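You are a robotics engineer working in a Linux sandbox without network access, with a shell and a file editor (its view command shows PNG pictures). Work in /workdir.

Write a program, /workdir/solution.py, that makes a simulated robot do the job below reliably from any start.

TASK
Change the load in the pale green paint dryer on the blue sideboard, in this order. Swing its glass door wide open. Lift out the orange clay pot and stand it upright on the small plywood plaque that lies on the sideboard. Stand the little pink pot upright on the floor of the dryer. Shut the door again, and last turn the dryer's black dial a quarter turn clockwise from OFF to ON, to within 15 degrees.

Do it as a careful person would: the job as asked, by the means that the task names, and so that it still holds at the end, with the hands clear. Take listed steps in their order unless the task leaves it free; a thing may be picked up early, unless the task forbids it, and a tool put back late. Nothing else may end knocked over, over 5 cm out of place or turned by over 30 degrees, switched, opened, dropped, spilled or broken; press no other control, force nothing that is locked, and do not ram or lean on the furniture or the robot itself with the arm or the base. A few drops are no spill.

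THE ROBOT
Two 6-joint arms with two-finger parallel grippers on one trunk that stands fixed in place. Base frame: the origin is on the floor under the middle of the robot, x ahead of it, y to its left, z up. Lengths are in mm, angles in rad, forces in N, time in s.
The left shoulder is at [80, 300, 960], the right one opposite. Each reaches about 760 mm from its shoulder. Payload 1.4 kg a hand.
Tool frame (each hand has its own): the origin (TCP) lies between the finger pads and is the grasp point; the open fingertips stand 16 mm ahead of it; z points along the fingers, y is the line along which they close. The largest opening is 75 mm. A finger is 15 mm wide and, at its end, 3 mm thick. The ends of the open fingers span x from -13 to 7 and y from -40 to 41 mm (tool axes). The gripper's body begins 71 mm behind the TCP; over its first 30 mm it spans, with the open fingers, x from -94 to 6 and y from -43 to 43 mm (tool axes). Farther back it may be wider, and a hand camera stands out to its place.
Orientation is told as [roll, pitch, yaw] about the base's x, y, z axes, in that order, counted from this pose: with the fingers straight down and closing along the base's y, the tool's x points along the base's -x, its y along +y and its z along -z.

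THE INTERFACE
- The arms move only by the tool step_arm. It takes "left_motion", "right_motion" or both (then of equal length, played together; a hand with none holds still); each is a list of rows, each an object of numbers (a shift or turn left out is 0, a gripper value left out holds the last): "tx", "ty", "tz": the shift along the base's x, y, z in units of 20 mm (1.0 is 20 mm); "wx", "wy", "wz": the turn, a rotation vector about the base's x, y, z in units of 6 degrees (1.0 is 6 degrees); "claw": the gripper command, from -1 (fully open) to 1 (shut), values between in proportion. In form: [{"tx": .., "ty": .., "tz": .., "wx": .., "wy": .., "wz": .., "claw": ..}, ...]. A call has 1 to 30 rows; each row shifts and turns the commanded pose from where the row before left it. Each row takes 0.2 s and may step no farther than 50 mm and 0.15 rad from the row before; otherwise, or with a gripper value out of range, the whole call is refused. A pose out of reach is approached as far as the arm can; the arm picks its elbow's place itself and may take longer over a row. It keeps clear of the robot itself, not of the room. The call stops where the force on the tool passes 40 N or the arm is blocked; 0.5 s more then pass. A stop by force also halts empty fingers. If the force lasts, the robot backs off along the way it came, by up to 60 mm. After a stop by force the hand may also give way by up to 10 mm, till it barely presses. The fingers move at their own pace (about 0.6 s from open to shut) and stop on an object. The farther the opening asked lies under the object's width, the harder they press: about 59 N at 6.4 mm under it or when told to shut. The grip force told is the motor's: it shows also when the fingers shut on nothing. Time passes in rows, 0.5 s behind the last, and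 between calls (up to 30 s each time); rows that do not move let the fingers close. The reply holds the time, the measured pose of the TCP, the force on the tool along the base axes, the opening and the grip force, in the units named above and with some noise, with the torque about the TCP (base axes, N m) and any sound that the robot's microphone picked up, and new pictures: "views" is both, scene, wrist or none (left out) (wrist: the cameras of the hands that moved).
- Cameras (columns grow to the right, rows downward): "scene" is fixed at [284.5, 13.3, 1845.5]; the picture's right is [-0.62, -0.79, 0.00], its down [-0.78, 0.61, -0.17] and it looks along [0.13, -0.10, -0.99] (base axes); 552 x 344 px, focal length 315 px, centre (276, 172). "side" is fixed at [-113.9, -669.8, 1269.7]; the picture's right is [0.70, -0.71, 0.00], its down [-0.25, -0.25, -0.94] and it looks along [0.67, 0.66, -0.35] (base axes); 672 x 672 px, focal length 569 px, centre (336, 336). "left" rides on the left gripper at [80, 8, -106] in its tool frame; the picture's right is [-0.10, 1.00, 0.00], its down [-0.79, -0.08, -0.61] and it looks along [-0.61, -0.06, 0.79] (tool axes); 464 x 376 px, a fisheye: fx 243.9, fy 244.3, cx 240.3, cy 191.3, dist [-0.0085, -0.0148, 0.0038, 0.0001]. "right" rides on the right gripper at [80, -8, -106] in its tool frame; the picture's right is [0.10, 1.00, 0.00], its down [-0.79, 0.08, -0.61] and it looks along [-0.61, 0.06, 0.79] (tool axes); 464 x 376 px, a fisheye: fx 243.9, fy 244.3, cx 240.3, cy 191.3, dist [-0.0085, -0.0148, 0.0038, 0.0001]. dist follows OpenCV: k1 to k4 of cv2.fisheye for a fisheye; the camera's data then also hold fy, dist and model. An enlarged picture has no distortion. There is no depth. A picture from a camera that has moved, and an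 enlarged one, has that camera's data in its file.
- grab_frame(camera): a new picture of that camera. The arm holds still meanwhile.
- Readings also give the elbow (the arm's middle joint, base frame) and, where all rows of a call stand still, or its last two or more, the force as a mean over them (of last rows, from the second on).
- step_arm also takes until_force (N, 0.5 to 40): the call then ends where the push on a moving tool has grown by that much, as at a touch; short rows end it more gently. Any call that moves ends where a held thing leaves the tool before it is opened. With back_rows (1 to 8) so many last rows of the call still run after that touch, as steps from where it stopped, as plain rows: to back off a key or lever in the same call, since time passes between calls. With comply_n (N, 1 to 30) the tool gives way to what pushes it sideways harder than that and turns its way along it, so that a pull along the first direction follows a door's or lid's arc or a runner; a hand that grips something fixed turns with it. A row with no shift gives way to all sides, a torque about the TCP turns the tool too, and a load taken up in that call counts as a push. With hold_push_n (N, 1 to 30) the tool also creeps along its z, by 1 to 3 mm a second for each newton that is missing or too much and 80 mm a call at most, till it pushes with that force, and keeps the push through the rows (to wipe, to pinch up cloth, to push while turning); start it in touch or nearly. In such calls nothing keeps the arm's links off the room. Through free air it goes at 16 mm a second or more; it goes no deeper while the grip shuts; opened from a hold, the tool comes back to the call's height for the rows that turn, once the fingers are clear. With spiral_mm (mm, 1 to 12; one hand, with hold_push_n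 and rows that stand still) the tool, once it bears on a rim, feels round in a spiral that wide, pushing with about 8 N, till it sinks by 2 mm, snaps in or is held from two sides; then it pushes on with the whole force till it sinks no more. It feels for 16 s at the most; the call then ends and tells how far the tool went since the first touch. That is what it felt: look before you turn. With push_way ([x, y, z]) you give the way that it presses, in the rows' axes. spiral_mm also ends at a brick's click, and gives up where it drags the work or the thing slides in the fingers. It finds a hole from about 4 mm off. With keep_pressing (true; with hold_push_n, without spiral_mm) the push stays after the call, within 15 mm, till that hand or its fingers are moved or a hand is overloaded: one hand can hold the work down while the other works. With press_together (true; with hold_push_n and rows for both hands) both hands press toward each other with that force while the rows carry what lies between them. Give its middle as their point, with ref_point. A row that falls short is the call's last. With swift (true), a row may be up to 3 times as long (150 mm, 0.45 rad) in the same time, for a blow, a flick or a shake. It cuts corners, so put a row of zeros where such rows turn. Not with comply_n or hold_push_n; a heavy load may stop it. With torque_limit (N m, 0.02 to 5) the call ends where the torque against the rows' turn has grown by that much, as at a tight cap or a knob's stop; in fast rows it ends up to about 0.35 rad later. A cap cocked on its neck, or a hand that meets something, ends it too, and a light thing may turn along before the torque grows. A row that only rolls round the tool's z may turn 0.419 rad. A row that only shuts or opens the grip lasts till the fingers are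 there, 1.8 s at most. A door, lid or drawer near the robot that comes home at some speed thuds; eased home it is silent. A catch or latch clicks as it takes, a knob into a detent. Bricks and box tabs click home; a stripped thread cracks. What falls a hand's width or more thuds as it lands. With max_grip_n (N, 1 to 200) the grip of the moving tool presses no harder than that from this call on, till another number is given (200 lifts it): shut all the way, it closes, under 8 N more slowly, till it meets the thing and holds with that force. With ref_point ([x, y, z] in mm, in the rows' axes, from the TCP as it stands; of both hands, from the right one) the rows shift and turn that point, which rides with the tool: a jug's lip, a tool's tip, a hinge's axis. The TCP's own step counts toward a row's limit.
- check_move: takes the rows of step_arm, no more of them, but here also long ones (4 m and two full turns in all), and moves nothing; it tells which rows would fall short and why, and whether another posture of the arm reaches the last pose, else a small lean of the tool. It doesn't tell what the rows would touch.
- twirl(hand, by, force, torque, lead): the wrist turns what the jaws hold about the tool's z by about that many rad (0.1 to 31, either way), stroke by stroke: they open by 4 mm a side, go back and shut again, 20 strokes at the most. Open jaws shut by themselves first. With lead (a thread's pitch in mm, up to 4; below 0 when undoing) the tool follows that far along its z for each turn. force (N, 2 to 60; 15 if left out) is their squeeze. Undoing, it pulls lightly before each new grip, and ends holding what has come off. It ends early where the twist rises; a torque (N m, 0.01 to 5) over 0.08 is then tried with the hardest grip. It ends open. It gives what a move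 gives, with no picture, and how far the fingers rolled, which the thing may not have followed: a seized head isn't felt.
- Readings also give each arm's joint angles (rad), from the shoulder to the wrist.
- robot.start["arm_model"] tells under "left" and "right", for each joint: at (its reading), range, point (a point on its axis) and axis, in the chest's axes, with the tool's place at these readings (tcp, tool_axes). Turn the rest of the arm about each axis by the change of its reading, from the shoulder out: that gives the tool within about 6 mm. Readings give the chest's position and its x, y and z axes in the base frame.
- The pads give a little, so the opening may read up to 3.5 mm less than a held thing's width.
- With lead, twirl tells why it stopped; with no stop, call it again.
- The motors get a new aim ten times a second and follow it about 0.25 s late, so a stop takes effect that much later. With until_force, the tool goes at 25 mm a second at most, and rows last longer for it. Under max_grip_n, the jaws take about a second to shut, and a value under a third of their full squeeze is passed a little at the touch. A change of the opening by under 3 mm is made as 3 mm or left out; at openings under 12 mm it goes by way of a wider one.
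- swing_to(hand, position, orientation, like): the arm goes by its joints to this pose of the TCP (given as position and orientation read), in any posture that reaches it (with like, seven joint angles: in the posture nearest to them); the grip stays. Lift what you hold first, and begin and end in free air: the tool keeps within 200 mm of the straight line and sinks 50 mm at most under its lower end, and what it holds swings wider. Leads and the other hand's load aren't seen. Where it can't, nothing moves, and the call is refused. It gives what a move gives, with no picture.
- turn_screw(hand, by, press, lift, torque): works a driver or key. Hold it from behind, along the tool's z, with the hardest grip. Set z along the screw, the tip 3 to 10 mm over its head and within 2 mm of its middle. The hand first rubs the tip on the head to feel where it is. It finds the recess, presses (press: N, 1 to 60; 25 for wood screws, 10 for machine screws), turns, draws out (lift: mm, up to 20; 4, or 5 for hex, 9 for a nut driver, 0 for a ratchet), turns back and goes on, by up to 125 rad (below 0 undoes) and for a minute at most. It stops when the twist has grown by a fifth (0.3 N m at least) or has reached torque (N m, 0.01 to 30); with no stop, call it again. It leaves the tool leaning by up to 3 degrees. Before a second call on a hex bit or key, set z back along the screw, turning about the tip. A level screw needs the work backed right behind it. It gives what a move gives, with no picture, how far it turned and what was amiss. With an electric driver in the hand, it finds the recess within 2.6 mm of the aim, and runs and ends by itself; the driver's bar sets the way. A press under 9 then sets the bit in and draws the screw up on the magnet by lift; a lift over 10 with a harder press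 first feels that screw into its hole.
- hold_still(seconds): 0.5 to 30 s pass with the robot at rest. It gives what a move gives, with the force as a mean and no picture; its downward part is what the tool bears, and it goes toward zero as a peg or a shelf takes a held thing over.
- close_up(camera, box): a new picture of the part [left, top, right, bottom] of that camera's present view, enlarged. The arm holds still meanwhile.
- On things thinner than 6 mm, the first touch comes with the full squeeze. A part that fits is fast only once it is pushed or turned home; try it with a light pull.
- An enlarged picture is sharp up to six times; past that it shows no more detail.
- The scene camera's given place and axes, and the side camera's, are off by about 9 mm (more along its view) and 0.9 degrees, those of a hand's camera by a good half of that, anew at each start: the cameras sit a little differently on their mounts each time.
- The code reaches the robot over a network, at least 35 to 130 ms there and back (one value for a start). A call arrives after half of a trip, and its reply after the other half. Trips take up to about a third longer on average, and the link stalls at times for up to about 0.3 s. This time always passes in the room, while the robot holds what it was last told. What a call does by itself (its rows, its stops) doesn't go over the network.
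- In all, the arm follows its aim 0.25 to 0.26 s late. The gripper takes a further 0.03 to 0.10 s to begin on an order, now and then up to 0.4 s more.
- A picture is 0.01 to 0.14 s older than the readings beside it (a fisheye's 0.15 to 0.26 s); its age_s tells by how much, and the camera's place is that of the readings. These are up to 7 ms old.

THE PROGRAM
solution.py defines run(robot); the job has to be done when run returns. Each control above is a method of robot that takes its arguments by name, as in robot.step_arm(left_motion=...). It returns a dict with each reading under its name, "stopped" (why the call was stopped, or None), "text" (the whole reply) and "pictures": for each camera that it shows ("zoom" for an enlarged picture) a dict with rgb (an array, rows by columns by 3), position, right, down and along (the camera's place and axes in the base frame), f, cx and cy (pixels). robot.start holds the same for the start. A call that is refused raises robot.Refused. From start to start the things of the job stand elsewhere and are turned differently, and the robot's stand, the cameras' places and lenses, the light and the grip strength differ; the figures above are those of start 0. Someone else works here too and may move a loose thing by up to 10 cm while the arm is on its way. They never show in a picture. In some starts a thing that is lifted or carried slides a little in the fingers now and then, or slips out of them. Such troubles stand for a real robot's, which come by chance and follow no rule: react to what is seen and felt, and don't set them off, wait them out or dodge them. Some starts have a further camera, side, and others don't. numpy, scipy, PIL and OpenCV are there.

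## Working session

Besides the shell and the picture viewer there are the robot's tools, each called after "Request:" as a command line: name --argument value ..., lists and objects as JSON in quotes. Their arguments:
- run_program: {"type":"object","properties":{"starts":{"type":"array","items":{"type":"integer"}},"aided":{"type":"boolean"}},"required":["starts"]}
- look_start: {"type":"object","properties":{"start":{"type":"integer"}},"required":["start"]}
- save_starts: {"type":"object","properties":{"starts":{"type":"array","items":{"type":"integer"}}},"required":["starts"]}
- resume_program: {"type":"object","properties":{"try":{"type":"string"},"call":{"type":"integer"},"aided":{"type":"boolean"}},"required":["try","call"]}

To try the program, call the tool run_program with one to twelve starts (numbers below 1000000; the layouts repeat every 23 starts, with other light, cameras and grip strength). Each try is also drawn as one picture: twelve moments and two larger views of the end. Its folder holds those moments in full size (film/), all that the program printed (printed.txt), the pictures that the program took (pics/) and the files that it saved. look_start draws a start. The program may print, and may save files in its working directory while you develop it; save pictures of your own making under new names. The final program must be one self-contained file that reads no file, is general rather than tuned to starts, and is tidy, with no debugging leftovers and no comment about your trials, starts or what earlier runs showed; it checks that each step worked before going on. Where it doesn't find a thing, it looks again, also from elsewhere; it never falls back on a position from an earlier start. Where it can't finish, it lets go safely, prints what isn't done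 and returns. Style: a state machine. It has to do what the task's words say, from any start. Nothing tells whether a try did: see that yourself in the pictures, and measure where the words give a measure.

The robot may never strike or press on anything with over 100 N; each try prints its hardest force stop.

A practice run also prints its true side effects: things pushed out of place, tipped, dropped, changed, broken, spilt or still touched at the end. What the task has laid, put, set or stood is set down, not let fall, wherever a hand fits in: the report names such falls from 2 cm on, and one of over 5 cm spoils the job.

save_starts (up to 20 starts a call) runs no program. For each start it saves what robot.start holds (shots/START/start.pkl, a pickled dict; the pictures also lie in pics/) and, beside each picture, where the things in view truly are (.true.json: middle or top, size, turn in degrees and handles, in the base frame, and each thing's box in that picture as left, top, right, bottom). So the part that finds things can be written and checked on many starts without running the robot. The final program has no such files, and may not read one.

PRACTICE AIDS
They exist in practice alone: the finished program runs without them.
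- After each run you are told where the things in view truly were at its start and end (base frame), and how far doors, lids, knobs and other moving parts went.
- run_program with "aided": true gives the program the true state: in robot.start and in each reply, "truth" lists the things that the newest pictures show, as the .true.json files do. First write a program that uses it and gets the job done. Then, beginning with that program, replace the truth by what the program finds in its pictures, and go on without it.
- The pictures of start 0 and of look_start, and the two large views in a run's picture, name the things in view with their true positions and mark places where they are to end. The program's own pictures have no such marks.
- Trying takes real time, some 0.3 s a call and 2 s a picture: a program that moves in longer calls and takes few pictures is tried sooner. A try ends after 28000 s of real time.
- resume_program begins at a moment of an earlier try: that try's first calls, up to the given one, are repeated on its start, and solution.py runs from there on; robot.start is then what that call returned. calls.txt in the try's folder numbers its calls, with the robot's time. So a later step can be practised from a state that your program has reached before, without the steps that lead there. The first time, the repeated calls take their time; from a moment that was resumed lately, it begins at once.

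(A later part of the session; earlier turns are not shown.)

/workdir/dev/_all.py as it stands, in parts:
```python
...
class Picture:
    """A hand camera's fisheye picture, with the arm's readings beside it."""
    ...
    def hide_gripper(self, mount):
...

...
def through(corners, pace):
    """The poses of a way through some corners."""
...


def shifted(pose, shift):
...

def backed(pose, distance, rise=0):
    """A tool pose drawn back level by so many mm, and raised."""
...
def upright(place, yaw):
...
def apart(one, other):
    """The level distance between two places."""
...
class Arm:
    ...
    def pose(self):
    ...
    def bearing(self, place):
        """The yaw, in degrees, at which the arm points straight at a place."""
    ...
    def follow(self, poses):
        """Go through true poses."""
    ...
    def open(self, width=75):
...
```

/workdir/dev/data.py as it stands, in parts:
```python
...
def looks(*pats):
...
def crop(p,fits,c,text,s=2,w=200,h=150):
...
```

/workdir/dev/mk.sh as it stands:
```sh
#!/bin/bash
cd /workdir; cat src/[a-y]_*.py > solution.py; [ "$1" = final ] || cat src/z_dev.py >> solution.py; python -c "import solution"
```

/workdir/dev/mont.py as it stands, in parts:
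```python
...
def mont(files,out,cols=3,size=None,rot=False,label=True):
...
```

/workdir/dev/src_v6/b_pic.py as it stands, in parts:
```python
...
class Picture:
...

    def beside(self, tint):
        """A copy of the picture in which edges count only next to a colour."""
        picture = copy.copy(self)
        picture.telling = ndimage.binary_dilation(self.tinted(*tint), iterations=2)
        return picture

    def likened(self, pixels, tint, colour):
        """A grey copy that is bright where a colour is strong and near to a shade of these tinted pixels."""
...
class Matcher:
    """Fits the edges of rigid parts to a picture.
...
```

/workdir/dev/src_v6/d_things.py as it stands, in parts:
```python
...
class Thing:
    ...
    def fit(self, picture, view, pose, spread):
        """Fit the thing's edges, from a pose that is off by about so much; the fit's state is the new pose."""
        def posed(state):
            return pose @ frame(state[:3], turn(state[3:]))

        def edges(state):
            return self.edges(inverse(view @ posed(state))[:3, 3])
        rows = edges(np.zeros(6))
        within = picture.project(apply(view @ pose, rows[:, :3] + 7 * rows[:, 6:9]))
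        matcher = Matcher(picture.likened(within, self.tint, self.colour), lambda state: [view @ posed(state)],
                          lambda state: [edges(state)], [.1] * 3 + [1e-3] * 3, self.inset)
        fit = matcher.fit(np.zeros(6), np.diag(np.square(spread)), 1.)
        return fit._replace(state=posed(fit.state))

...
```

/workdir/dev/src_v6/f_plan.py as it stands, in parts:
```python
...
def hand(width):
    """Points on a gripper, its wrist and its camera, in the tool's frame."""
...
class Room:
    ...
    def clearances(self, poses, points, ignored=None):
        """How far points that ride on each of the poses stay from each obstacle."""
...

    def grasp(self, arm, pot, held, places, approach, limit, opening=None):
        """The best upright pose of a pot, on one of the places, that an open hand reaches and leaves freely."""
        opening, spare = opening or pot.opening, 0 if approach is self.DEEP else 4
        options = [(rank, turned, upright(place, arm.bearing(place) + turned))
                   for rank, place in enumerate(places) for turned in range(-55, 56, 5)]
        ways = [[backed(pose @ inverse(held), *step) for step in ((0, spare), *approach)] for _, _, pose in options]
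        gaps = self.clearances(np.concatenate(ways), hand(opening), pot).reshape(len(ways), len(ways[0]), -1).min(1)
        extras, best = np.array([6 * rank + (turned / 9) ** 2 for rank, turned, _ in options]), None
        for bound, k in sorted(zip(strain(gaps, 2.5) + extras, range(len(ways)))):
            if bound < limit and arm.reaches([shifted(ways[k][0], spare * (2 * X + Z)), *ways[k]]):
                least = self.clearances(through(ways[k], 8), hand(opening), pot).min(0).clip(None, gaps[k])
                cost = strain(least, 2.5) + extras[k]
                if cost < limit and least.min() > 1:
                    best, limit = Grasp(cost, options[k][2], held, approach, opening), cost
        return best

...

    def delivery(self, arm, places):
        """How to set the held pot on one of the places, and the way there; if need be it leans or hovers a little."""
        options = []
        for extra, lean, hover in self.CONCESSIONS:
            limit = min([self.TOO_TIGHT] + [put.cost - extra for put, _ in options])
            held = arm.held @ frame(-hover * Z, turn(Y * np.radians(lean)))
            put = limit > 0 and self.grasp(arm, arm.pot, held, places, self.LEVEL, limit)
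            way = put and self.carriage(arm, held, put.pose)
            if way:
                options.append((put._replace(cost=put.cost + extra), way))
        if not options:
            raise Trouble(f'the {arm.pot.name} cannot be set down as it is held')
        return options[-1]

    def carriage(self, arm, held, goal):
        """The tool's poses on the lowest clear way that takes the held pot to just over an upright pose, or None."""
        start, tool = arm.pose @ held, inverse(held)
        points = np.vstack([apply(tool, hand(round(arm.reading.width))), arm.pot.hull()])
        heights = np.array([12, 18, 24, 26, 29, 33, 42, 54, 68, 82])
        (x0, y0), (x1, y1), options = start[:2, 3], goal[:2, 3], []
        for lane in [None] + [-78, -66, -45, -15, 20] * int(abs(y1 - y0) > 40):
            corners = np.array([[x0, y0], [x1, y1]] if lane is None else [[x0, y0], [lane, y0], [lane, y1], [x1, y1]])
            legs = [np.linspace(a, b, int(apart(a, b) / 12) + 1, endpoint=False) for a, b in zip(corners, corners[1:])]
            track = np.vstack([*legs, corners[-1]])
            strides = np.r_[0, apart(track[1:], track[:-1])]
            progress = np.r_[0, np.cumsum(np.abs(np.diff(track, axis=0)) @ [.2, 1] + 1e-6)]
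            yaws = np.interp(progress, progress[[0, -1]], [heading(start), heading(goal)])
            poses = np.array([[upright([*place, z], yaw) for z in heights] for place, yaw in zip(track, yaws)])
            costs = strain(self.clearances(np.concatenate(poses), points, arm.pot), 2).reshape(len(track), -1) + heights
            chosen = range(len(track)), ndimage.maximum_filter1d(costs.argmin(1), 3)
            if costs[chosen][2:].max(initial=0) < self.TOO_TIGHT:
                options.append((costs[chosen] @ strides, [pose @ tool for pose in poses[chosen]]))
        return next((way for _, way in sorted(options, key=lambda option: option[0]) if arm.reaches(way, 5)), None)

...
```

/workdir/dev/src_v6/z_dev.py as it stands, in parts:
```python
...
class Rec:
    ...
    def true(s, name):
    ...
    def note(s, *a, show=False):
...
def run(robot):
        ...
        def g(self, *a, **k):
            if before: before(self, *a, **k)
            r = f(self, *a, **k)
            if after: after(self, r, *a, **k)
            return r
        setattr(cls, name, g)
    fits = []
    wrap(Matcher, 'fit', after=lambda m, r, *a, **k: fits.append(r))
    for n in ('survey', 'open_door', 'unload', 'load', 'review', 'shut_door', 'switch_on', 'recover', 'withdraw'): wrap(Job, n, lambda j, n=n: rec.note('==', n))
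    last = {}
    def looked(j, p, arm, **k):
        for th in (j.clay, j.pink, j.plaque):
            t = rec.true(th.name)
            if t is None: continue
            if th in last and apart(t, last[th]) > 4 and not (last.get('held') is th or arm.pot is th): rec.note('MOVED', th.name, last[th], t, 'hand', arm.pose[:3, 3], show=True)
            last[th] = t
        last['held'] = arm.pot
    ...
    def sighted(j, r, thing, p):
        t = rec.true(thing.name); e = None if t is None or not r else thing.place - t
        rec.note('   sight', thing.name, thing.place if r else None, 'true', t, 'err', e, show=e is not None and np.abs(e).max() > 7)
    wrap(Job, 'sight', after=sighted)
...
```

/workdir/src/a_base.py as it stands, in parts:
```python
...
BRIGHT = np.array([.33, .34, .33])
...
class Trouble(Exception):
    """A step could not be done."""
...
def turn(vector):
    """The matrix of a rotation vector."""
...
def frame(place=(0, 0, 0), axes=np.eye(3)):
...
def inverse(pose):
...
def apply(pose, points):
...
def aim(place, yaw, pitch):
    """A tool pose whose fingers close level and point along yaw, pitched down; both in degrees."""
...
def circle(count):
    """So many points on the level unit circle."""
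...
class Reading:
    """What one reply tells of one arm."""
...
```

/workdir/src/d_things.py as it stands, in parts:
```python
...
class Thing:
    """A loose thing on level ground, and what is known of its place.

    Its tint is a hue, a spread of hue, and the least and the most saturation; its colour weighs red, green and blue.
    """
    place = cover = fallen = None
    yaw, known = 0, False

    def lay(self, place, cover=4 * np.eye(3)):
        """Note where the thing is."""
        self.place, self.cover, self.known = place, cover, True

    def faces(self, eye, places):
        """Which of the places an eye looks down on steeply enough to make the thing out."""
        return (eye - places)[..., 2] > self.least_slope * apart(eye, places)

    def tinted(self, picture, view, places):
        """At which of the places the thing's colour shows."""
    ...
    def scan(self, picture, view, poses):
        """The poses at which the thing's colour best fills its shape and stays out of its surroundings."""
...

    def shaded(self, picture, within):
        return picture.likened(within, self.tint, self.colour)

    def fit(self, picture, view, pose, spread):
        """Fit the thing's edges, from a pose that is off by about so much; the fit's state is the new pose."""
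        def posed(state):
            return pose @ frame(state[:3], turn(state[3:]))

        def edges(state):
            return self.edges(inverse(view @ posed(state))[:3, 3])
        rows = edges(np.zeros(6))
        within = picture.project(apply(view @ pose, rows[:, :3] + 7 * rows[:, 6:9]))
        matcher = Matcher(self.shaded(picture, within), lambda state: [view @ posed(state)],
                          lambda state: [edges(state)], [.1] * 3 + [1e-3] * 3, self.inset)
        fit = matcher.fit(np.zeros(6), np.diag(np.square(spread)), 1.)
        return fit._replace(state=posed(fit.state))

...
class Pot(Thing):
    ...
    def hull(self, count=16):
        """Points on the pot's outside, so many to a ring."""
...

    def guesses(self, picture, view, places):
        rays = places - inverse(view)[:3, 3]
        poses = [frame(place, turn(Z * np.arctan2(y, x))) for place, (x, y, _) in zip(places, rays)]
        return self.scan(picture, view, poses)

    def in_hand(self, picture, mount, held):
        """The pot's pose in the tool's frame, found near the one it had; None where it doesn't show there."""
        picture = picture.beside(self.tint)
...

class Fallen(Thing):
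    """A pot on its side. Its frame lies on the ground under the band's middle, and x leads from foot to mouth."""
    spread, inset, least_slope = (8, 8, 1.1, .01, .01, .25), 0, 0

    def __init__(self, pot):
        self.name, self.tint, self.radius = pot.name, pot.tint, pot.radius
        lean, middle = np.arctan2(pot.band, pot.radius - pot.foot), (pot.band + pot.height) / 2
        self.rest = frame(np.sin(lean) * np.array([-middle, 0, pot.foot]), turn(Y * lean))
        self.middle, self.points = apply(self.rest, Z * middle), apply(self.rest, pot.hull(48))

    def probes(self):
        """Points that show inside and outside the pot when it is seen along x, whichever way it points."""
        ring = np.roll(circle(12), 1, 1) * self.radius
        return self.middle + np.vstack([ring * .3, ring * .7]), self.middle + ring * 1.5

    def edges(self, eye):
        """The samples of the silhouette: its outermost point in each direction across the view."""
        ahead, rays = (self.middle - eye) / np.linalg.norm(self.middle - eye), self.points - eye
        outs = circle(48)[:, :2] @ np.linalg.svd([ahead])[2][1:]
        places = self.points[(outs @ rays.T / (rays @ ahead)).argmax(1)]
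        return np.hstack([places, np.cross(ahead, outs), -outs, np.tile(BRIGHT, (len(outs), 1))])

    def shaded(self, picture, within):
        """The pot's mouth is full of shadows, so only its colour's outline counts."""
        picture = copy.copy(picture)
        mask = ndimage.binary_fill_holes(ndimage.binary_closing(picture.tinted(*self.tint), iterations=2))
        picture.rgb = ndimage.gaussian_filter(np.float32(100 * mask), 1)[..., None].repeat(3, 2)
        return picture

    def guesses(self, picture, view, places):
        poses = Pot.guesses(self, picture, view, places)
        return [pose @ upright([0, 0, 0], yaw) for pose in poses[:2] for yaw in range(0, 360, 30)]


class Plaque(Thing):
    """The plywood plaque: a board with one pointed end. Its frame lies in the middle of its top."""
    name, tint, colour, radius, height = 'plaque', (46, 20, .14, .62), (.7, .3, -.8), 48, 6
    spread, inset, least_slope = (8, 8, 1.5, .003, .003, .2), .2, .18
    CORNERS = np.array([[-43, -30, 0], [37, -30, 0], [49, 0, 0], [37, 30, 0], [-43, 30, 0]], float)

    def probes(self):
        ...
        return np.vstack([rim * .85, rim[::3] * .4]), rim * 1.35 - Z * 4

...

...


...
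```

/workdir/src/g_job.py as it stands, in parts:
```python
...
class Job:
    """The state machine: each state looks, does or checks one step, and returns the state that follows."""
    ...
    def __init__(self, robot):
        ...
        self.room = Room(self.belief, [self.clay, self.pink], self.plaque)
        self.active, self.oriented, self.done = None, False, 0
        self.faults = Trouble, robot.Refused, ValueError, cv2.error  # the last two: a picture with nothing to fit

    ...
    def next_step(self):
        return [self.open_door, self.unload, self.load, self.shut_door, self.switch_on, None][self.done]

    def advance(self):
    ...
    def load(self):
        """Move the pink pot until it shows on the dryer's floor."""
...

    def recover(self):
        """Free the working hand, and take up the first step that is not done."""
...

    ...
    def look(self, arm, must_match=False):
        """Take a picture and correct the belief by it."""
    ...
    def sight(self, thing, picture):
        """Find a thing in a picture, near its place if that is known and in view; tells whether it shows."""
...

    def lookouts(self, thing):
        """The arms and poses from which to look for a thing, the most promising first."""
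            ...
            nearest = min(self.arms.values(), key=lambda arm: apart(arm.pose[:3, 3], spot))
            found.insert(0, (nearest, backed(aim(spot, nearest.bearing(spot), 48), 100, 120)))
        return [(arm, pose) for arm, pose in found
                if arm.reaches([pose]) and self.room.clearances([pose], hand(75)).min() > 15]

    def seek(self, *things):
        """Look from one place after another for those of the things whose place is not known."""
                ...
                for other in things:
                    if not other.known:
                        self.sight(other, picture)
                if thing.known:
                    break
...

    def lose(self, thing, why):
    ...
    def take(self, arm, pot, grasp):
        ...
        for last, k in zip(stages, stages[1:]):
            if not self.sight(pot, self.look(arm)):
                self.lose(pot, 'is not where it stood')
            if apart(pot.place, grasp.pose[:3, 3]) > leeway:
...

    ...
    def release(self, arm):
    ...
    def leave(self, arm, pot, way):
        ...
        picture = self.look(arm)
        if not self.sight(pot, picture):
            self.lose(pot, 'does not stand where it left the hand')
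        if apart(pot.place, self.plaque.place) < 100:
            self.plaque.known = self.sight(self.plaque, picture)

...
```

```bash
cd /workdir; python3 - <<'E'
def sub(f,a,b):
    s=open('src/'+f).read(); assert s.count(a)==1,(f,a,s.count(a)); open('src/'+f,'w').write(s.replace(a,b))
s=open('src/d_things.py').read()
a=s.index('class Fallen(Thing)'); b=s.index('class Plaque(Thing)')
s=s[:a]+'''class Fallen(Thing):
    """A pot on its side. Its frame lies on the ground under the band's middle, and x leads from mouth to foot."""
    spread, inset, least_slope = (8, 8, 1.1, .01, .01, .25), .72, -.3
    views = (62, 40, 150), (58, 85, 200), (56, 140, 260)

    def __init__(self, pot):
        self.name, self.tint, self.colour, self.radius = pot.name, pot.tint, pot.colour, pot.radius
        lean, middle = np.arctan2(pot.band, pot.radius - pot.foot), (pot.band + pot.height) / 2
        self.rest = frame(np.sin(lean) * np.array([middle, 0, pot.foot]), turn(-Y * lean))  # the pot's own frame
        self.middle, self.points = apply(self.rest, Z * middle), apply(self.rest, pot.hull(48))

    def probes(self):
        """Points that show inside and outside the pot when it is seen along x, whichever way it points."""
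        ring = np.roll(circle(12), 1, 1) * self.radius
        return self.middle + np.vstack([ring * .3, ring * .7]), self.middle + ring * 1.5

    def edges(self, eye):
        """The samples of the silhouette: its outermost point in each direction across the view."""
        ahead, rays = (self.middle - eye) / np.linalg.norm(self.middle - eye), self.points - eye
        outs = circle(48)[:, :2] @ np.linalg.svd([ahead])[2][1:]
        places = self.points[(outs @ rays.T / (rays @ ahead)).argmax(1)]
        return np.hstack([places, np.cross(ahead, outs), -outs, np.tile(BRIGHT, (len(outs), 1))])

    def guesses(self, picture, view, places):
        poses = [] if self.known else self.ahead(picture, view, places)[:2]
        return [pose @ upright([0, 0, 0], yaw) for pose in poses for yaw in range(0, 360, 30)]

    def find(self, picture, view, places):
        """The pot's mouth is full of shadows, so only the edges round its colour count."""
        return super().find(picture.beside(self.tint, hollow=True), view, places)


'''+s[b:]
open('src/d_things.py','w').write(s)
sub('d_things.py','''    def shaded(self, picture, within):
        return picture.likened(within, self.tint, self.colour)

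''','')
sub('d_things.py',"Matcher(self.shaded(picture, within), lambda","Matcher(picture.likened(within, self.tint, self.colour), lambda")
sub('d_things.py','''    def guesses(self, picture, view, places):
        rays = places - inverse(view)[:3, 3]
        poses = [frame(place, turn(Z * np.arctan2(y, x))) for place, (x, y, _) in zip(places, rays)]
        return self.scan(picture, view, poses)

''','')
sub('d_things.py','''    def fit(self, picture, view, pose, spread):''','''    def guesses(self, picture, view, places):
        """The best poses on some places, each turned with its x away from the eye."""
        rays = places - inverse(view)[:3, 3]
        poses = [frame(place, turn(Z * np.arctan2(y, x))) for place, (x, y, _) in zip(places, rays)]
        return self.scan(picture, view, poses)

    def fit(self, picture, view, pose, spread):''')
sub('d_things.py',"self.ahead(picture, view, places)[:2]","super().guesses(picture, view, places)[:2]")
sub('d_things.py','''    yaw, known = 0, False
''','''    yaw, known = 0, False
    views = (48, 100, 120),  # for a close look: the hand's pitch, and how far back from the thing and up it is
''')
sub('b_pic.py','''    def beside(self, tint):
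        """A copy of the picture in which edges count only next to a colour."""
        picture = copy.copy(self)
        picture.telling = ndimage.binary_dilation(self.tinted(*tint), iterations=2)
        return picture
''','''    def beside(self, tint, hollow=False):
        """A copy of the picture in which edges count only next to a colour; if hollow, only round its patches."""
        picture, mask = copy.copy(self), self.tinted(*tint)
        picture.telling = ndimage.binary_dilation(mask, iterations=2 + hollow)
        if hollow:
            picture.telling &= ~ndimage.binary_erosion(ndimage.binary_fill_holes(picture.telling), iterations=5)
        return picture
''')
# planner
sub('f_plan.py','''    def grasp(self, arm, pot, held, places, approach, limit, opening=None):
        """The best upright pose of a pot, on one of the places, that an open hand reaches and leaves freely."""
''','''    def grasp(self, arm, pot, held, places, approach, limit, opening=None, turns=range(-55, 56, 5)):
        """The best upright pose of a pot, on one of the places, that an open hand reaches and leaves freely."""
''')
sub('f_plan.py',"for turned in range(-55, 56, 5)]","for turned in turns]")
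sub('f_plan.py','''    def delivery(self, arm, places):''','''    def righting(self, arm, pot):
        """The best grasp of a fallen pot by its band, and the pose in which the hand then stands it up."""
        fallen, options = pot.fallen, []
        places = np.array([[x, y, 0] for y in range(-60, -560, -25) for x in (-64, -78)])
        gaps = self.clearances([upright(place + 5 * Z, arm.bearing(place)) for place in places], fallen.points, pot)
        places = sorted(places[gaps.min(1) > 4], key=lambda place: abs(arm.bearing(place) - 8))
        turns = [(fallen.yaw - arm.bearing(fallen.place) + 180) % 360 - 180]
        for pitch in range(-3, 22, 6):
            held = inverse(aim(fallen.middle, 0, pitch))
            take = self.grasp(arm, pot, held, [fallen.place], self.STEEP, self.TOO_TIGHT, turns=turns)
            put = take and self.grasp(arm, pot, held @ fallen.rest, places, self.LEVEL, self.TIGHT, turns=(-20, 0, 20))
            options += [(take, put)] if put else []
        if not options:
            raise Trouble(f'the {pot.name} cannot be stood up as it lies')
        return min(options, key=lambda option: option[0].cost + option[1].cost)

    def delivery(self, arm, places):''')
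sub('f_plan.py',"np.vstack([apply(tool, hand(round(arm.reading.width))), arm.pot.hull()])","apply(tool, np.vstack([hand(round(arm.reading.width)), apply(arm.held, arm.pot.hull())]))")
# job
sub('g_job.py',"self.active, self.oriented, self.done = None, False, 0","self.active, self.tipped, self.oriented, self.done = None, None, False, 0")
sub('g_job.py','''        return [self.open_door, self.unload, self.load, self.shut_door, self.switch_on, None][self.done]
''','''        steps = self.open_door, self.unload, self.load, self.shut_door, self.switch_on, None
        return self.stand_up if self.tipped else steps[self.done]
''')
sub('g_job.py','''    def recover(self):''','''    def stand_up(self):
        """Take a pot that has tipped over by its band, and set it on its foot where the arm has room to turn it."""
        arm, pot, self.tipped = self.right, self.tipped, None
        pot.fallen.known = False
        self.seek(pot.fallen)
        pot.place = pot.fallen.place
        take, put = self.room.righting(arm, pot)
        if self.take(arm, pot.fallen, take):
            arm.pot, arm.origin, arm.held = pot, pot.place, put.held
            way = self.room.carriage(arm, take.held, put.pose) or self.lose(pot, 'cannot be carried as it lies')
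            arm.follow(through([arm.pose, *way, shifted(put.pose, 22 * Z) @ inverse(put.held)], 13))
            self.release(arm)
        return self.next_step()

    def recover(self):''')
sub('g_job.py','''    def lookouts(self, thing):''','''    def check(self, thing, picture):
        """Tells whether a thing shows as it should; a pot that shows on its side is a trouble."""
        thing.known = self.sight(thing, picture)
        if not thing.known and thing.fallen:
            thing.fallen.place, thing.fallen.known = thing.place, False
            if self.sight(thing.fallen, picture):
                self.tipped, thing.place = thing, thing.fallen.place
                raise Trouble(f'the {thing.name} has tipped over')
        return thing.known

    def lookouts(self, thing):''')
sub('g_job.py','''            found.insert(0, (nearest, backed(aim(spot, nearest.bearing(spot), 48), 100, 120)))
''','''            found[:0] = [(nearest, backed(aim(spot, nearest.bearing(spot), pitch), *way)) for pitch, *way in thing.views]
''')
sub('g_job.py','''                    if not other.known:
                        self.sight(other, picture)
''','''                    if not other.known:
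                        self.check(other, picture)
''')
sub('g_job.py','''            if not self.sight(pot, self.look(arm)):
                self.lose(pot, 'is not where it stood')''','''            if not self.check(pot, self.look(arm)):
                raise Trouble(f'the {pot.name} is not where it was')''')
sub('g_job.py','''        if not self.sight(pot, picture):
            self.lose(pot, 'does not stand where it left the hand')
        if apart(pot.place, self.plaque.place) < 100:
            self.plaque.known = self.sight(self.plaque, picture)''','''        if not self.check(pot, picture):
            raise Trouble(f'the {pot.name} does not stand where it left the hand')
        if apart(pot.place, self.plaque.place) < 100:
            self.check(self.plaque, picture)''')
sub('z_dev.py',"'switch_on', 'recover'","'switch_on', 'stand_up', 'recover'")
sub('z_dev.py',"e = None if t is None or not r else thing.place - t","e = None if t is None or not r else (apply(upright(thing.place, thing.yaw) @ thing.rest, Z * thing.radius * .85) - t) * [1, 1, 0] if isinstance(thing, Fallen) else thing.place - t")
sub('z_dev.py',"rec.note('   sight', thing.name,","rec.note('   sight', thing.name, f'FALLEN {thing.yaw:.0f}' if isinstance(thing, Fallen) else '',")
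E
cd dev; cat > t43.py <<'E'
from data import *
D={}
for d in sorted(glob.glob('../runs/023_*'))+sorted(glob.glob('../runs/022_*')):
    log=pickle.load(open(d+'/log.pkl','rb')); L=pickle.load(open(d+'/looks.pkl','rb'))
    a=[l for l in L if l['held'] is not None][0]
    class R: start=log[0][2]; Refused=KeyError
    j=Job(R); j.belief.state=a['state']; j.right.reading=Reading(log[a['k']][2],'right')
    out=[]; t0=time.time()
    for pot in (j.clay,j.pink):
        j.plaque.lay(true(a,'plaque')); j.pink.lay(true(a,'pink pot')); j.clay.lay(true(a,'plaque'))
        for place,yaw in (([-62,0,0],0),([-70,20,0],-35),([-60,-30,0],40)):
            pot.place=pot.fallen.place=np.array(place,float); pot.fallen.yaw=yaw
            try:
                take,put=j.room.righting(j.right,pot); out.append(f"p{np.degrees(np.arcsin(-take.held[2,2])):.0f}/{take.cost:.0f}/{put.cost:.0f}@{put.pose[1,3]:.0f}")
            except Trouble: out.append('-')
    print(d[-2:],a['state'][:2].round(),*out,'%.0fs'%((time.time()-t0)/6),flush=True)
E
python t43.py
```

```text
37 [627.  43.] p-3/15/17@-260 - p3/1/19@-260 p3/18/2@-285 - p3/4/2@-285 0s
38 [582.  92.] p3/21/12@-410 - p9/0/12@-410 p3/24/25@-260 - p3/3/25@-260 0s
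39 [628.  48.] p3/15/0@-285 - p9/1/0@-285 p3/17/2@-285 - p3/4/2@-285 0s
40 [650.  -3.] p-3/10/8@-210 - p-3/7/8@-210 p-3/17/14@-235 p3/165/19@-235 p3/5/19@-235 0s
41 [637.  44.] p-3/15/6@-235 - p3/1/8@-235 p3/17/3@-285 - p3/4/3@-285 0s
42 [633.   4.] p-3/11/0@-235 - p-3/7/0@-235 p-3/18/2@-235 - p3/5/7@-235 0s
43 [630. 123.] p3/17/0@-360 - - p3/19/32@-410 - p3/3/32@-410 0s
44 [638.  68.] p3/14/0@-285 - p3/6/0@-285 p3/17/2@-285 - p3/4/2@-285 0s
45 [650.   2.] p-3/11/0@-235 - p-3/7/0@-235 p-3/18/2@-235 - p3/5/7@-235 0s
46 [632.   3.] p-3/12/33@-310 - p9/2/35@-310 p-3/19/2@-235 - p3/5/7@-235 0s
47 [589.  96.] p3/21/0@-335 - p9/0/0@-335 p3/23/2@-335 - p3/3/2@-335 0s
48 [626. 105.] p3/18/0@-335 - p9/1/0@-335 p3/21/2@-335 - p3/3/2@-335 0s
25 [625. 104.] p3/18/0@-335 - p9/1/0@-335 p3/20/2@-335 - p3/3/2@-335 0s
26 [647.  -7.] p-3/11/1@-235 - p-3/8/1@-235 p-3/18/2@-235 - p3/5/7@-235 0s
27 [630.  -0.] p-3/12/13@-285 - p3/3/14@-285 p-3/19/2@-235 - p3/5/7@-235 0s
28 [637.  39.] p3/15/0@-285 - p9/1/0@-285 p3/18/2@-285 - p3/4/2@-285 0s
29 [647.  39.] p3/14/0@-285 - p3/2/0@-285 p3/17/2@-285 - p3/4/2@-285 0s
30 [628.  53.] p-3/15/19@-185 - p-3/6/19@-185 p3/17/2@-285 - p3/4/2@-285 0s
31 [629.  79.] p3/14/0@-285 - p3/2/0@-285 p3/16/2@-285 - p3/4/2@-285 0s
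32 [591.  82.] p-3/21/11@-335 - p9/0/12@-360 p3/23/2@-335 - p3/3/2@-335 0s
33 [635.  46.] p-3/15/19@-185 - p-3/6/19@-185 p3/18/3@-285 - p3/4/3@-285 0s
34 [589.  97.] p-3/20/0@-260 - p3/1/4@-260 p3/23/38@-435 - p3/3/38@-435 0s
35 [593.  48.] p3/17/1@-285 - p9/1/1@-285 p3/19/2@-285 - p3/3/2@-285 0s
36 [635.  60.] p3/14/0@-285 - p3/1/0@-285 p3/17/2@-285 - p3/4/2@-285 0s
```

```bash
cd /workdir/dev; sed -e 's/for place,yaw in .*/for place,yaw in [([-62,0,0],y) for y in (-30,-22,-15,-8,50,60,70)]:/' -e "s/out.append(f\"p.*/out.append('%3d'%take.cost)/" -e "s/out.append('-')/out.append('  -')/" -e "s#+sorted(glob.glob('../runs/022_\*'))##" t43.py > t44.py; python t44.py
```

```text
37 [627.  43.]  51  39  30  22   8   -   -  54  42  33  25   8   -   - 1s
38 [582.  92.]   -  49  39  30   2   -   -   -  52  41  32   7   -   - 1s
39 [628.  48.]  51  39  30  22   9   -   -  54  42  33  25   9   -   - 1s
40 [650.  -3.]  42  32  23  16  44   -   -  45  34  26  19  44   -   - 1s
41 [637.  44.]  51  39  30  22  50   -   -  54  42  32  25   9   -   - 1s
42 [633.   4.]  45  33  25  18  11   -   -  47  36  27  20  10   -   - 1s
43 [630. 123.]   -  42  33  24 143   -   -   -  45  35  27  58   -   - 1s
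44 [638.  68.]  50  38  29  21  57   -   -  53  41  32  24  57   -   - 1s
45 [650.   2.]  43  32  24  17  54   -   -  46  35  26  19  54   -   - 1s
46 [632.   3.]  46  34  25  18  11   -   -  48  36  28  21  10   -   - 1s
47 [589.  96.]   -  48  38  29   2   -   -   -  51  41  32   6   -   - 1s
48 [626. 105.]   -  44  34  26   6   -   -   -  47  37  29   6   -   - 1s
```

```bash
cd /workdir; dev/mk.sh; cat dev/tip.py >> solution.py; echo "SHARE, MODES, SHOOT = .65, ['sill'], False" >> solution.py; python -c "import solution"
```

```text
(no output)
```

Request:
run_program --starts '[0,9,10,13]' --aided true

```text
start 0: the program ran to its end; ended at 148 s after 63 calls; force stops 0; side effects: spare pot tipped; picture: runs/028_start0/film.png
truly, at the start (base frame, mm): dryer door middle [632.0, 4.0, 906.0], turned to 0.0 degrees (shut 0.0, open 110.0); spare clay pot middle [690.0, 0.0, 848.0], turned 90.0 degrees; spare plaque middle [584.0, -412.0, 803.0], turned -54.0 degrees; painted mini pot middle [608.0, -244.0, 820.0], turned 17.0 degrees; dryer dial middle [631.0, -130.0, 880.0], turned to 0.0 degrees (shut 0.0, open 90.0)
truly, at the end (base frame, mm): dryer door middle [530.0, 140.0, 906.0], turned to 104.6 degrees (shut 0.0, open 110.0); spare clay pot middle [595.0, 6.0, 826.0], turned 89.0 degrees; spare plaque middle [584.0, -412.0, 803.0], turned -54.0 degrees; painted mini pot middle [608.0, -244.0, 820.0], turned 17.0 degrees; paint dryer top [710.0, 5.0, 820.0], turned 90.0 degrees; dryer dial middle [631.0, -130.0, 880.0], turned to 0.0 degrees (shut 0.0, open 90.0)
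truly, parts that move: dryer door turns from 0 (shut) to 110 (open) degrees: 0 at the start, 0 to 104.6 on the way, 104.6 at the end; dryer dial turns from 0 (shut) to 90 (open) degrees: 0 at the start, 0 to 0 on the way, 0 at the end; lamp start key slides from 0 (shut) to 3 (open) mm: -0 at the start, -0 to -0 on the way, -0 at the end; lamp tray slides from 0 (shut) to 115 (open) mm: 0 at the start, 0 to 0 on the way, 0 at the end; dryer fan turns from 0 (shut) to 360 (open) degrees: 0 at the start, 0 to 0 on the way, 0 at the end; left sideboard door turns from 0 (shut) to 108 (open) degrees: 0 at the start, 0 to 0 on the way, 0 at the end
[24 60s] take right orange pot [50.4 -0.3 19.9] 254/y1/p27/h28/r0/a4/s0
[40 97s] HARNESS sill orange pot
Trouble: harness
[44 104s]    sight orange pot FALLEN 27 [-74.2   4.5   2.4] true [-45.   6. -21.] err [-11.4   7.7   0. ]
Trouble: the orange pot has tipped over
[46 108s]    sight orange pot FALLEN 66 [-62.5  -1.2   0.7] true [-45.   6. -21.] err [-9.2 11.   0. ]
Trouble: the orange pot cannot be stood up as it lies
Trouble: the orange pot has tipped over
[50 114s] take right orange pot [-65.8   4.8  -1.7] 15/y-3/p-3/h34/r0/a16/s0
Trouble: the orange pot is not where it was
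Trouble: the orange pot has tipped over
[58 134s] take right orange pot [-63.4   5.   -1.6] 9/y4/p-3/h34/r0/a16/s0
Trouble: the orange pot is not where it was
Trouble: the orange pot has tipped over
Not done: stand the orange pot on the plaque, stand the pink pot in the dryer, shut the door, turn the dial
calls 64 time 148.2

start 9: the program ran to its end; ended at 194 s after 83 calls; force stops 0; side effects: spare pot tipped; picture: runs/028_start9/film.png
truly, at the start (base frame, mm): dryer door middle [582.0, 104.0, 906.0], turned to 0.0 degrees (shut 0.0, open 110.0); spare clay pot middle [640.0, 100.0, 848.0], turned 90.0 degrees; spare plaque middle [526.0, -357.0, 803.0], turned -160.0 degrees; painted mini pot middle [523.0, -161.0, 820.0], turned 79.0 degrees; dryer dial middle [581.0, -30.0, 880.0], turned to 0.0 degrees (shut 0.0, open 90.0)
truly, at the end (base frame, mm): dryer door middle [480.0, 238.0, 906.0], turned to 103.8 degrees (shut 0.0, open 110.0); spare clay pot middle [545.0, 82.0, 826.0], turned 97.0 degrees; spare plaque middle [526.0, -357.0, 803.0], turned -160.0 degrees; painted mini pot middle [523.0, -161.0, 820.0], turned 79.0 degrees; paint dryer top [660.0, 105.0, 820.0], turned 90.0 degrees; dryer dial middle [581.0, -30.0, 880.0], turned to 0.0 degrees (shut 0.0, open 90.0); lamp start key middle [680.0, -380.0, 902.0], slid to -0.0 (shut 0.0, open 3.0); lamp tray middle [677.0, -330.0, 821.0], slid to 0.0 (shut 0.0, open 115.0); UV resin lamp middle [710.0, -330.0, 850.0], turned -90.0 degrees
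truly, parts that move: dryer door turns from 0 (shut) to 110 (open) degrees: 0 at the start, 0 to 103.8 on the way, 103.8 at the end; dryer dial turns from 0 (shut) to 90 (open) degrees: 0 at the start, 0 to 0 on the way, 0 at the end; lamp start key slides from 0 (shut) to 3 (open) mm: -0 at the start, -0 to -0 on the way, -0 at the end; lamp tray slides from 0 (shut) to 115 (open) mm: 0 at the start, 0 to 0 on the way, 0 at the end; dryer fan turns from 0 (shut) to 360 (open) degrees: 0 at the start, 0 to 0 on the way, -0 at the end; left sideboard door turns from 0 (shut) to 108 (open) degrees: 0 at the start, 0 to 0 on the way, 0 at the end
[24 58s] take right orange pot [49.5 -0.  19.9] 282/y10/p27/h28/r0/a4/s0
[41 95s] HARNESS sill orange pot
Trouble: harness
Trouble: the orange pot has tipped over
[47 106s] take right orange pot [-68.5 -23.   -0.4] 18/y2/p3/h34/r0/a16/s-0
Trouble: the orange pot cannot be carried as it lies
Trouble: the orange pot has tipped over
[60 136s] take right orange pot [-67.  -22.   -0.4] 19/y1/p3/h34/r0/a16/s-0
Trouble: the orange pot cannot be carried as it lies
Trouble: the orange pot has tipped over
[72 165s] take right orange pot [-65.3 -19.3  -0.2] 16/y4/p3/h34/r0/a16/s-0
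Trouble: the orange pot cannot be carried as it lies
Trouble: the orange pot has tipped over
Not done: stand the orange pot on the plaque, stand the pink pot in the dryer, shut the door, turn the dial
calls 84 time 193.6

start 10: the program ran to its end; ended at 164 s after 74 calls; force stops 0; side effects: spare pot tipped; picture: runs/028_start10/film.png
truly, at the start (base frame, mm): dryer door middle [632.0, 54.0, 906.0], turned to 0.0 degrees (shut 0.0, open 110.0); spare clay pot middle [690.0, 50.0, 848.0], turned 90.0 degrees; spare plaque middle [604.0, -323.0, 803.0], turned 76.0 degrees; painted mini pot middle [573.0, -229.0, 820.0], turned -92.0 degrees; paint dryer top [710.0, 55.0, 820.0], turned 90.0 degrees; dryer dial middle [631.0, -80.0, 880.0], turned to 0.0 degrees (shut 0.0, open 90.0)
truly, at the end (base frame, mm): dryer door middle [530.0, 190.0, 906.0], turned to 104.7 degrees (shut 0.0, open 110.0); spare clay pot middle [587.0, 69.0, 826.0], turned 94.0 degrees; spare plaque middle [604.0, -323.0, 803.0], turned 76.0 degrees; painted mini pot middle [573.0, -229.0, 820.0], turned -92.0 degrees; paint dryer top [710.0, 55.0, 820.0], turned 90.0 degrees; dryer dial middle [631.0, -80.0, 880.0], turned to 0.0 degrees (shut 0.0, open 90.0)
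truly, parts that move: dryer door turns from 0 (shut) to 110 (open) degrees: 0 at the start, 0 to 104.7 on the way, 104.7 at the end; dryer dial turns from 0 (shut) to 90 (open) degrees: 0 at the start, 0 to 0 on the way, 0 at the end; lamp start key slides from 0 (shut) to 3 (open) mm: -0 at the start, -0 to -0 on the way, -0 at the end; lamp tray slides from 0 (shut) to 115 (open) mm: 0 at the start, 0 to 0 on the way, 0 at the end; dryer fan turns from 0 (shut) to 360 (open) degrees: 0 at the start, 0 to 0 on the way, -0 at the end; left sideboard door turns from 0 (shut) to 108 (open) degrees: 0 at the start, 0 to 0 on the way, 0 at the end
[26 61s] take left orange pot [48.4  0.2 20.5] 212/y-2/p27/h28/r0/a4/s0
[40 88s] # ['stopped in row 5 (left hand): the held thing left the tool; the commanded pose is now the measured one']
[41 90s] HARNESS sill orange pot
Trouble: harness
[45 97s]    sight orange pot FALLEN -28 [-78.7  22.3   2.2] true [-53.  19. -22.] err [-8. -6.  0.]
Trouble: the orange pot has tipped over
[49 103s] take right orange pot [-74.6  20.6   0. ] 14/y3/p-3/h34/r0/a16/s0
Trouble: the orange pot is not where it was
Trouble: the orange pot has tipped over
[59 127s] take right orange pot [-74.3  18.9  -0.1] 16/y0/p-3/h34/r0/a16/s0
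Trouble: the orange pot is not where it was
Trouble: the orange pot has tipped over
[67 144s] take right orange pot [-74.1  17.1  -0.2] 14/y3/p-3/h34/r0/a16/s0
Trouble: the orange pot is not where it was
Trouble: the orange pot has tipped over
Not done: stand the orange pot on the plaque, stand the pink pot in the dryer, shut the door, turn the dial
calls 75 time 163.8

start 13: the program ran to its end; ended at 367 s after 159 calls; force stops 0; side effects: none; picture: runs/028_start13/film.png
truly, at the start (base frame, mm): dryer door middle [632.0, 54.0, 906.0], turned to 0.0 degrees (shut 0.0, open 110.0); spare clay pot middle [690.0, 50.0, 848.0], turned 90.0 degrees; spare plaque middle [596.0, -474.0, 803.0], turned -34.0 degrees; painted mini pot middle [633.0, -193.0, 820.0], turned -122.0 degrees; paint dryer top [710.0, 55.0, 820.0], turned 90.0 degrees; dryer dial middle [631.0, -80.0, 880.0], turned to 0.0 degrees (shut 0.0, open 90.0)
truly, at the end (base frame, mm): dryer door middle [632.0, 54.0, 906.0], turned to 0.0 degrees (shut 0.0, open 110.0); spare clay pot middle [591.0, -471.0, 834.0], turned 86.0 degrees; spare plaque middle [596.0, -474.0, 803.0], turned -34.0 degrees; painted mini pot middle [686.0, 56.0, 840.0], turned -131.0 degrees; paint dryer top [710.0, 55.0, 820.0], turned 90.0 degrees; dryer dial middle [631.0, -80.0, 880.0], turned to 90.0 degrees (shut 0.0, open 90.0)
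truly, parts that move: dryer door turns from 0 (shut) to 110 (open) degrees: 0 at the start, 0 to 103.4 on the way, 0 at the end; dryer dial turns from 0 (shut) to 90 (open) degrees: 0 at the start, 0 to 90 on the way, 90 at the end; lamp start key slides from 0 (shut) to 3 (open) mm: -0 at the start, -0 to -0 on the way, -0 at the end; lamp tray slides from 0 (shut) to 115 (open) mm: 0 at the start, 0 to 0 on the way, 0 at the end; dryer fan turns from 0 (shut) to 360 (open) degrees: 0 at the start, 0 to 36946.5 on the way, 36946.5 at the end; left sideboard door turns from 0 (shut) to 108 (open) degrees: 0 at the start, 0 to 0 on the way, 0 at the end; top sideboard drawer slides from 0 (shut) to 348 (open) mm: 0 at the start, 0 to 0 on the way, 0 at the end; kitchen scale tare button slides from 0 (shut) to 2 (open) mm: -0 at the start, -0 to -0 on the way, -0 at the end
[24 61s] take left orange pot [49.1  0.1 20.1] 238/y-2/p27/h28/r0/a4/s0
[43 93s] HARNESS sill orange pot
Trouble: harness
Trouble: the orange pot has tipped over
[49 105s] take right orange pot [-77.4 -10.8   2.5] 16/y-3/p3/h34/r0/a16/s-0
[64 146s] MOVED orange pot [-54. -14. -17.] [ -78. -282.    0.] hand [-161.5 -292.2   88. ]
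[64 146s] take right orange pot [ -77.5 -282.2   -0.2] 12/y7/p37/h29/r0/a4/s0
[77 167s] MOVED pink pot [  -7. -243.    0.] [  43. -207.    0.] hand [ -80.2 -281.    31.1]
[87 187s] take right pink pot [  41.5 -208.7   -0.2] 508/y57/p37/h32/r-13/a16/s-0
[106 228s] take left pink pot [-54.7 -18.3  -0. ] 167/y-28/p30/h24/r0/a4/s0
The job is done.
calls 160 time 366.6
```

```bash
cd /workdir/dev; for s in 0 10 13; do grep -A40 HARNESS ../runs/028_start$s/notes.txt | grep -v miss | sed -n 2,26p | cut -c1-150; echo; done; cat > t45.py <<'E'
from data import *
ims=[]
for spec in sys.argv[1:]:
    d,ks=spec.split(':'); d='../runs/'+d
    log=pickle.load(open(d+'/log.pkl','rb')); looks={l['k']:l for l in pickle.load(open(d+'/looks.pkl','rb'))}
    for k in map(int,ks.split(',')):
        L=looks[k]; p=Picture(log[k][2],L['side']); p.hide_gripper(L['M']); ims.append(crop(p,[],np.array([232,188]),f'{d[-7:]} {k}',.8,186,150))
mont(ims,'v.png',4)
E
python t45.py $(for s in 0 10; do echo 028_start$s:$(grep -A40 HARNESS ../runs/028_start$s/notes.txt | grep ' look ' | sed -n 3,6p | sed 's/\[\([0-9]*\) .*/\1/' | paste -sd,); done)
```

```text
[40 97s] TROUBLE harness
[40 97s] == recover
[41 97s] look right 174 242 [-35.4  12.6  63.8] w 0.0 F [ 2.3  0.7 -0.5] door 105.0 104.6
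[41 97s] TROUBLE the orange pot slipped out of the fingers
[41 97s] let_go [-33.6  13.9  39.1] [ 2.3  0.7 -0.5]
[44 104s] look right 239 296 [-115.    12.8  116.5] w 74.9 F [ 5.3  3.4 -1.8] door 104.9 104.6
[44 104s]    sight orange pot  None true [-45.   6. -21.] err None
[44 104s]    sight orange pot FALLEN 27 [-74.2   4.5   2.4] true [-45.   6. -21.] err [-11.4   7.7   0. ]
[44 104s] TROUBLE the orange pot has tipped over
[44 104s] == recover
[44 104s] == stand_up
[46 108s] look right 204 298 [-110.   -13.6  149.5] w 74.9 F [-7.8 -5.  -2.4] door 104.8 104.6
[46 108s]    sight orange pot FALLEN 66 [-62.5  -1.2   0.7] true [-45.   6. -21.] err [-9.2 11.   0. ]
[46 108s] TROUBLE the orange pot cannot be stood up as it lies
[46 108s] == recover
[46 108s] == unload
[48 111s] look right 220 282 [-152.2  -52.9  120.6] w 74.9 F [4.1 3.  0.3] door 104.6 104.6
[48 111s]    sight orange pot  None true [-45.   6. -21.] err None
[48 111s]    sight orange pot FALLEN 1 [-62.2   7.   -1.8] true [-45.   6. -21.] err [2.8 1.5 0. ]
[48 111s] TROUBLE the orange pot has tipped over
[48 111s] == recover
[48 111s] == stand_up
[50 114s] look right 281 358 [-134.7  -37.6  194.7] w 74.9 F [-6.3 -4.  -3.2] door 104.3 104.6
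[50 114s]    sight orange pot FALLEN -3 [-65.8   4.8  -1.7] true [-45.   6. -21.] err [-0.8 -2.3  0. ]
[50 114s] take right orange pot [-65.8   4.8  -1.7] 15/y-3/p-3/h34/r0/a16/s0

[41 90s] TROUBLE harness
[41 90s] == recover
[42 91s] look left 137 220 [-31.2  15.2  58.1] w 0.0 F [0.  0.2 0.2] door 105.5 104.7
[42 91s] TROUBLE the orange pot slipped out of the fingers
[42 91s] let_go [-29.4  14.3  30.4] [0.  0.2 0.2]
[45 97s] look left 195 252 [-111.1   14.3  116.2] w 74.9 F [ 3.9 -2.  -0.6] door 105.3 104.7
[45 97s]    sight orange pot  None true [-53.  19. -22.] err None
[45 97s]    sight orange pot FALLEN -28 [-78.7  22.3   2.2] true [-53.  19. -22.] err [-8. -6.  0.]
[45 97s] TROUBLE the orange pot has tipped over
[45 97s] == recover
[45 97s] == stand_up
[49 103s] look left 193 261 [-116.6   36.7  153.9] w 74.9 F [ 6.4 -3.1  0.9] door 105.4 104.7
[49 103s]    sight orange pot FALLEN 3 [-74.6  20.6   0. ] true [-53.  19. -22.] err [-1.6  2.8  0. ]
[49 103s] take right orange pot [-74.6  20.6   0. ] 14/y3/p-3/h34/r0/a16/s0
[52 115s] look right 259 318 [-135.8   12.4   93.2] w 74.9 F [-1.2 -3.   3.1] door 105.4 104.7
[52 115s]    sight orange pot FALLEN 2 [-73.7  21.3  -0.2] true [-53.  19. -22.] err [-0.7  2.8  0. ]
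[55 119s] look right 182 406 [-102.8   19.5   66.6] w 74.9 F [-0.5 -2.6  0.8] door 105.4 104.7
[55 119s]    sight orange pot FALLEN 2 None true [-53.  19. -22.] err None
[55 119s] TROUBLE the orange pot is not where it was
[55 119s] == recover
[55 119s] == unload
[57 124s] look right 239 290 [-155.3  -39.3  121.1] w 74.9 F [-3.8 -3.   0. ] door 105.1 104.7
[57 124s]    sight orange pot  None true [-53.  19. -22.] err None
[57 124s]    sight orange pot FALLEN -3 [-73.1  20.2  -0. ] true [-53.  19. -22.] err [-0.1  0.1  0. ]
[57 124s] TROUBLE the orange pot has tipped over

[43 93s] TROUBLE harness
[43 93s] == recover
[44 94s] look left 106 153 [-46.2 -12.6  36.8] w 57.9 F [ 2.9 -2.1  0.2] door 103.9 103.4
[44 94s] TROUBLE the orange pot slipped out of the fingers
[44 94s] let_go [-43.6 -14.3  15.9] [ 2.9 -2.1  0.2]
[47 100s] look left 224 250 [-124.6  -11.7   94.1] w 74.9 F [ 3.1 -2.2 -2.3] door 103.6 103.4
[47 100s]    sight orange pot  None true [-54. -14. -17.] err None
[47 100s]    sight orange pot FALLEN -1 [-80.4 -12.3   2.4] true [-54. -14. -17.] err [-6.4  1.5  0. ]
[47 100s] TROUBLE the orange pot has tipped over
[47 100s] == recover
[47 100s] == stand_up
[49 105s] look left 202 291 [-117.5    2.2  151.2] w 74.9 F [-5.8  2.3 -1.3] door 103.6 103.4
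[49 105s]    sight orange pot FALLEN -3 [-77.4 -10.8   2.5] true [-54. -14. -17.] err [-3.4  2.2  0. ]
[49 105s] take right orange pot [-77.4 -10.8   2.5] 16/y-3/p3/h34/r0/a16/s-0
[52 116s] look right 272 341 [-141.1  -10.5  100.2] w 74.9 F [-2.8 -3.2  2.3] door 103.6 103.4
[52 116s]    sight orange pot FALLEN -7 [-78.5 -12.1   1.3] true [-54. -14. -17.] err [-4.6 -0.6  0. ]
[54 120s] look right 205 422 [-109.1  -10.    69.7] w 74.9 F [-1.5 -2.5  1.9] door 103.6 103.4
[54 120s]    sight orange pot FALLEN -5 [-75.3 -13.8   1.2] true [-54. -14. -17.] err [-1.4 -1.5  0. ]
[56 125s] close 63.4
[58 136s] let_go [ -80.  -284.5   19.6] [-12.6  -2.3  -1.8]
[64 146s] MOVED orange pot [-54. -14. -17.] [ -78. -282.    0.] hand [-161.5 -292.2   88. ]
[64 146s] look right 192 203 [-161.5 -292.2   88. ] w 74.9 F [4.8 0.8 0.4] door 103.6 103.4
[64 146s]    sight orange pot  [ -77.5 -282.2   -0.2] true [ -78. -282.    0.] err [ 0.5 -0.2 -0.2]
[64 146s] == unload
[64 146s] take right orange pot [ -77.5 -282.2   -0.2] 12/y7/p37/h29/r0/a4/s0
```

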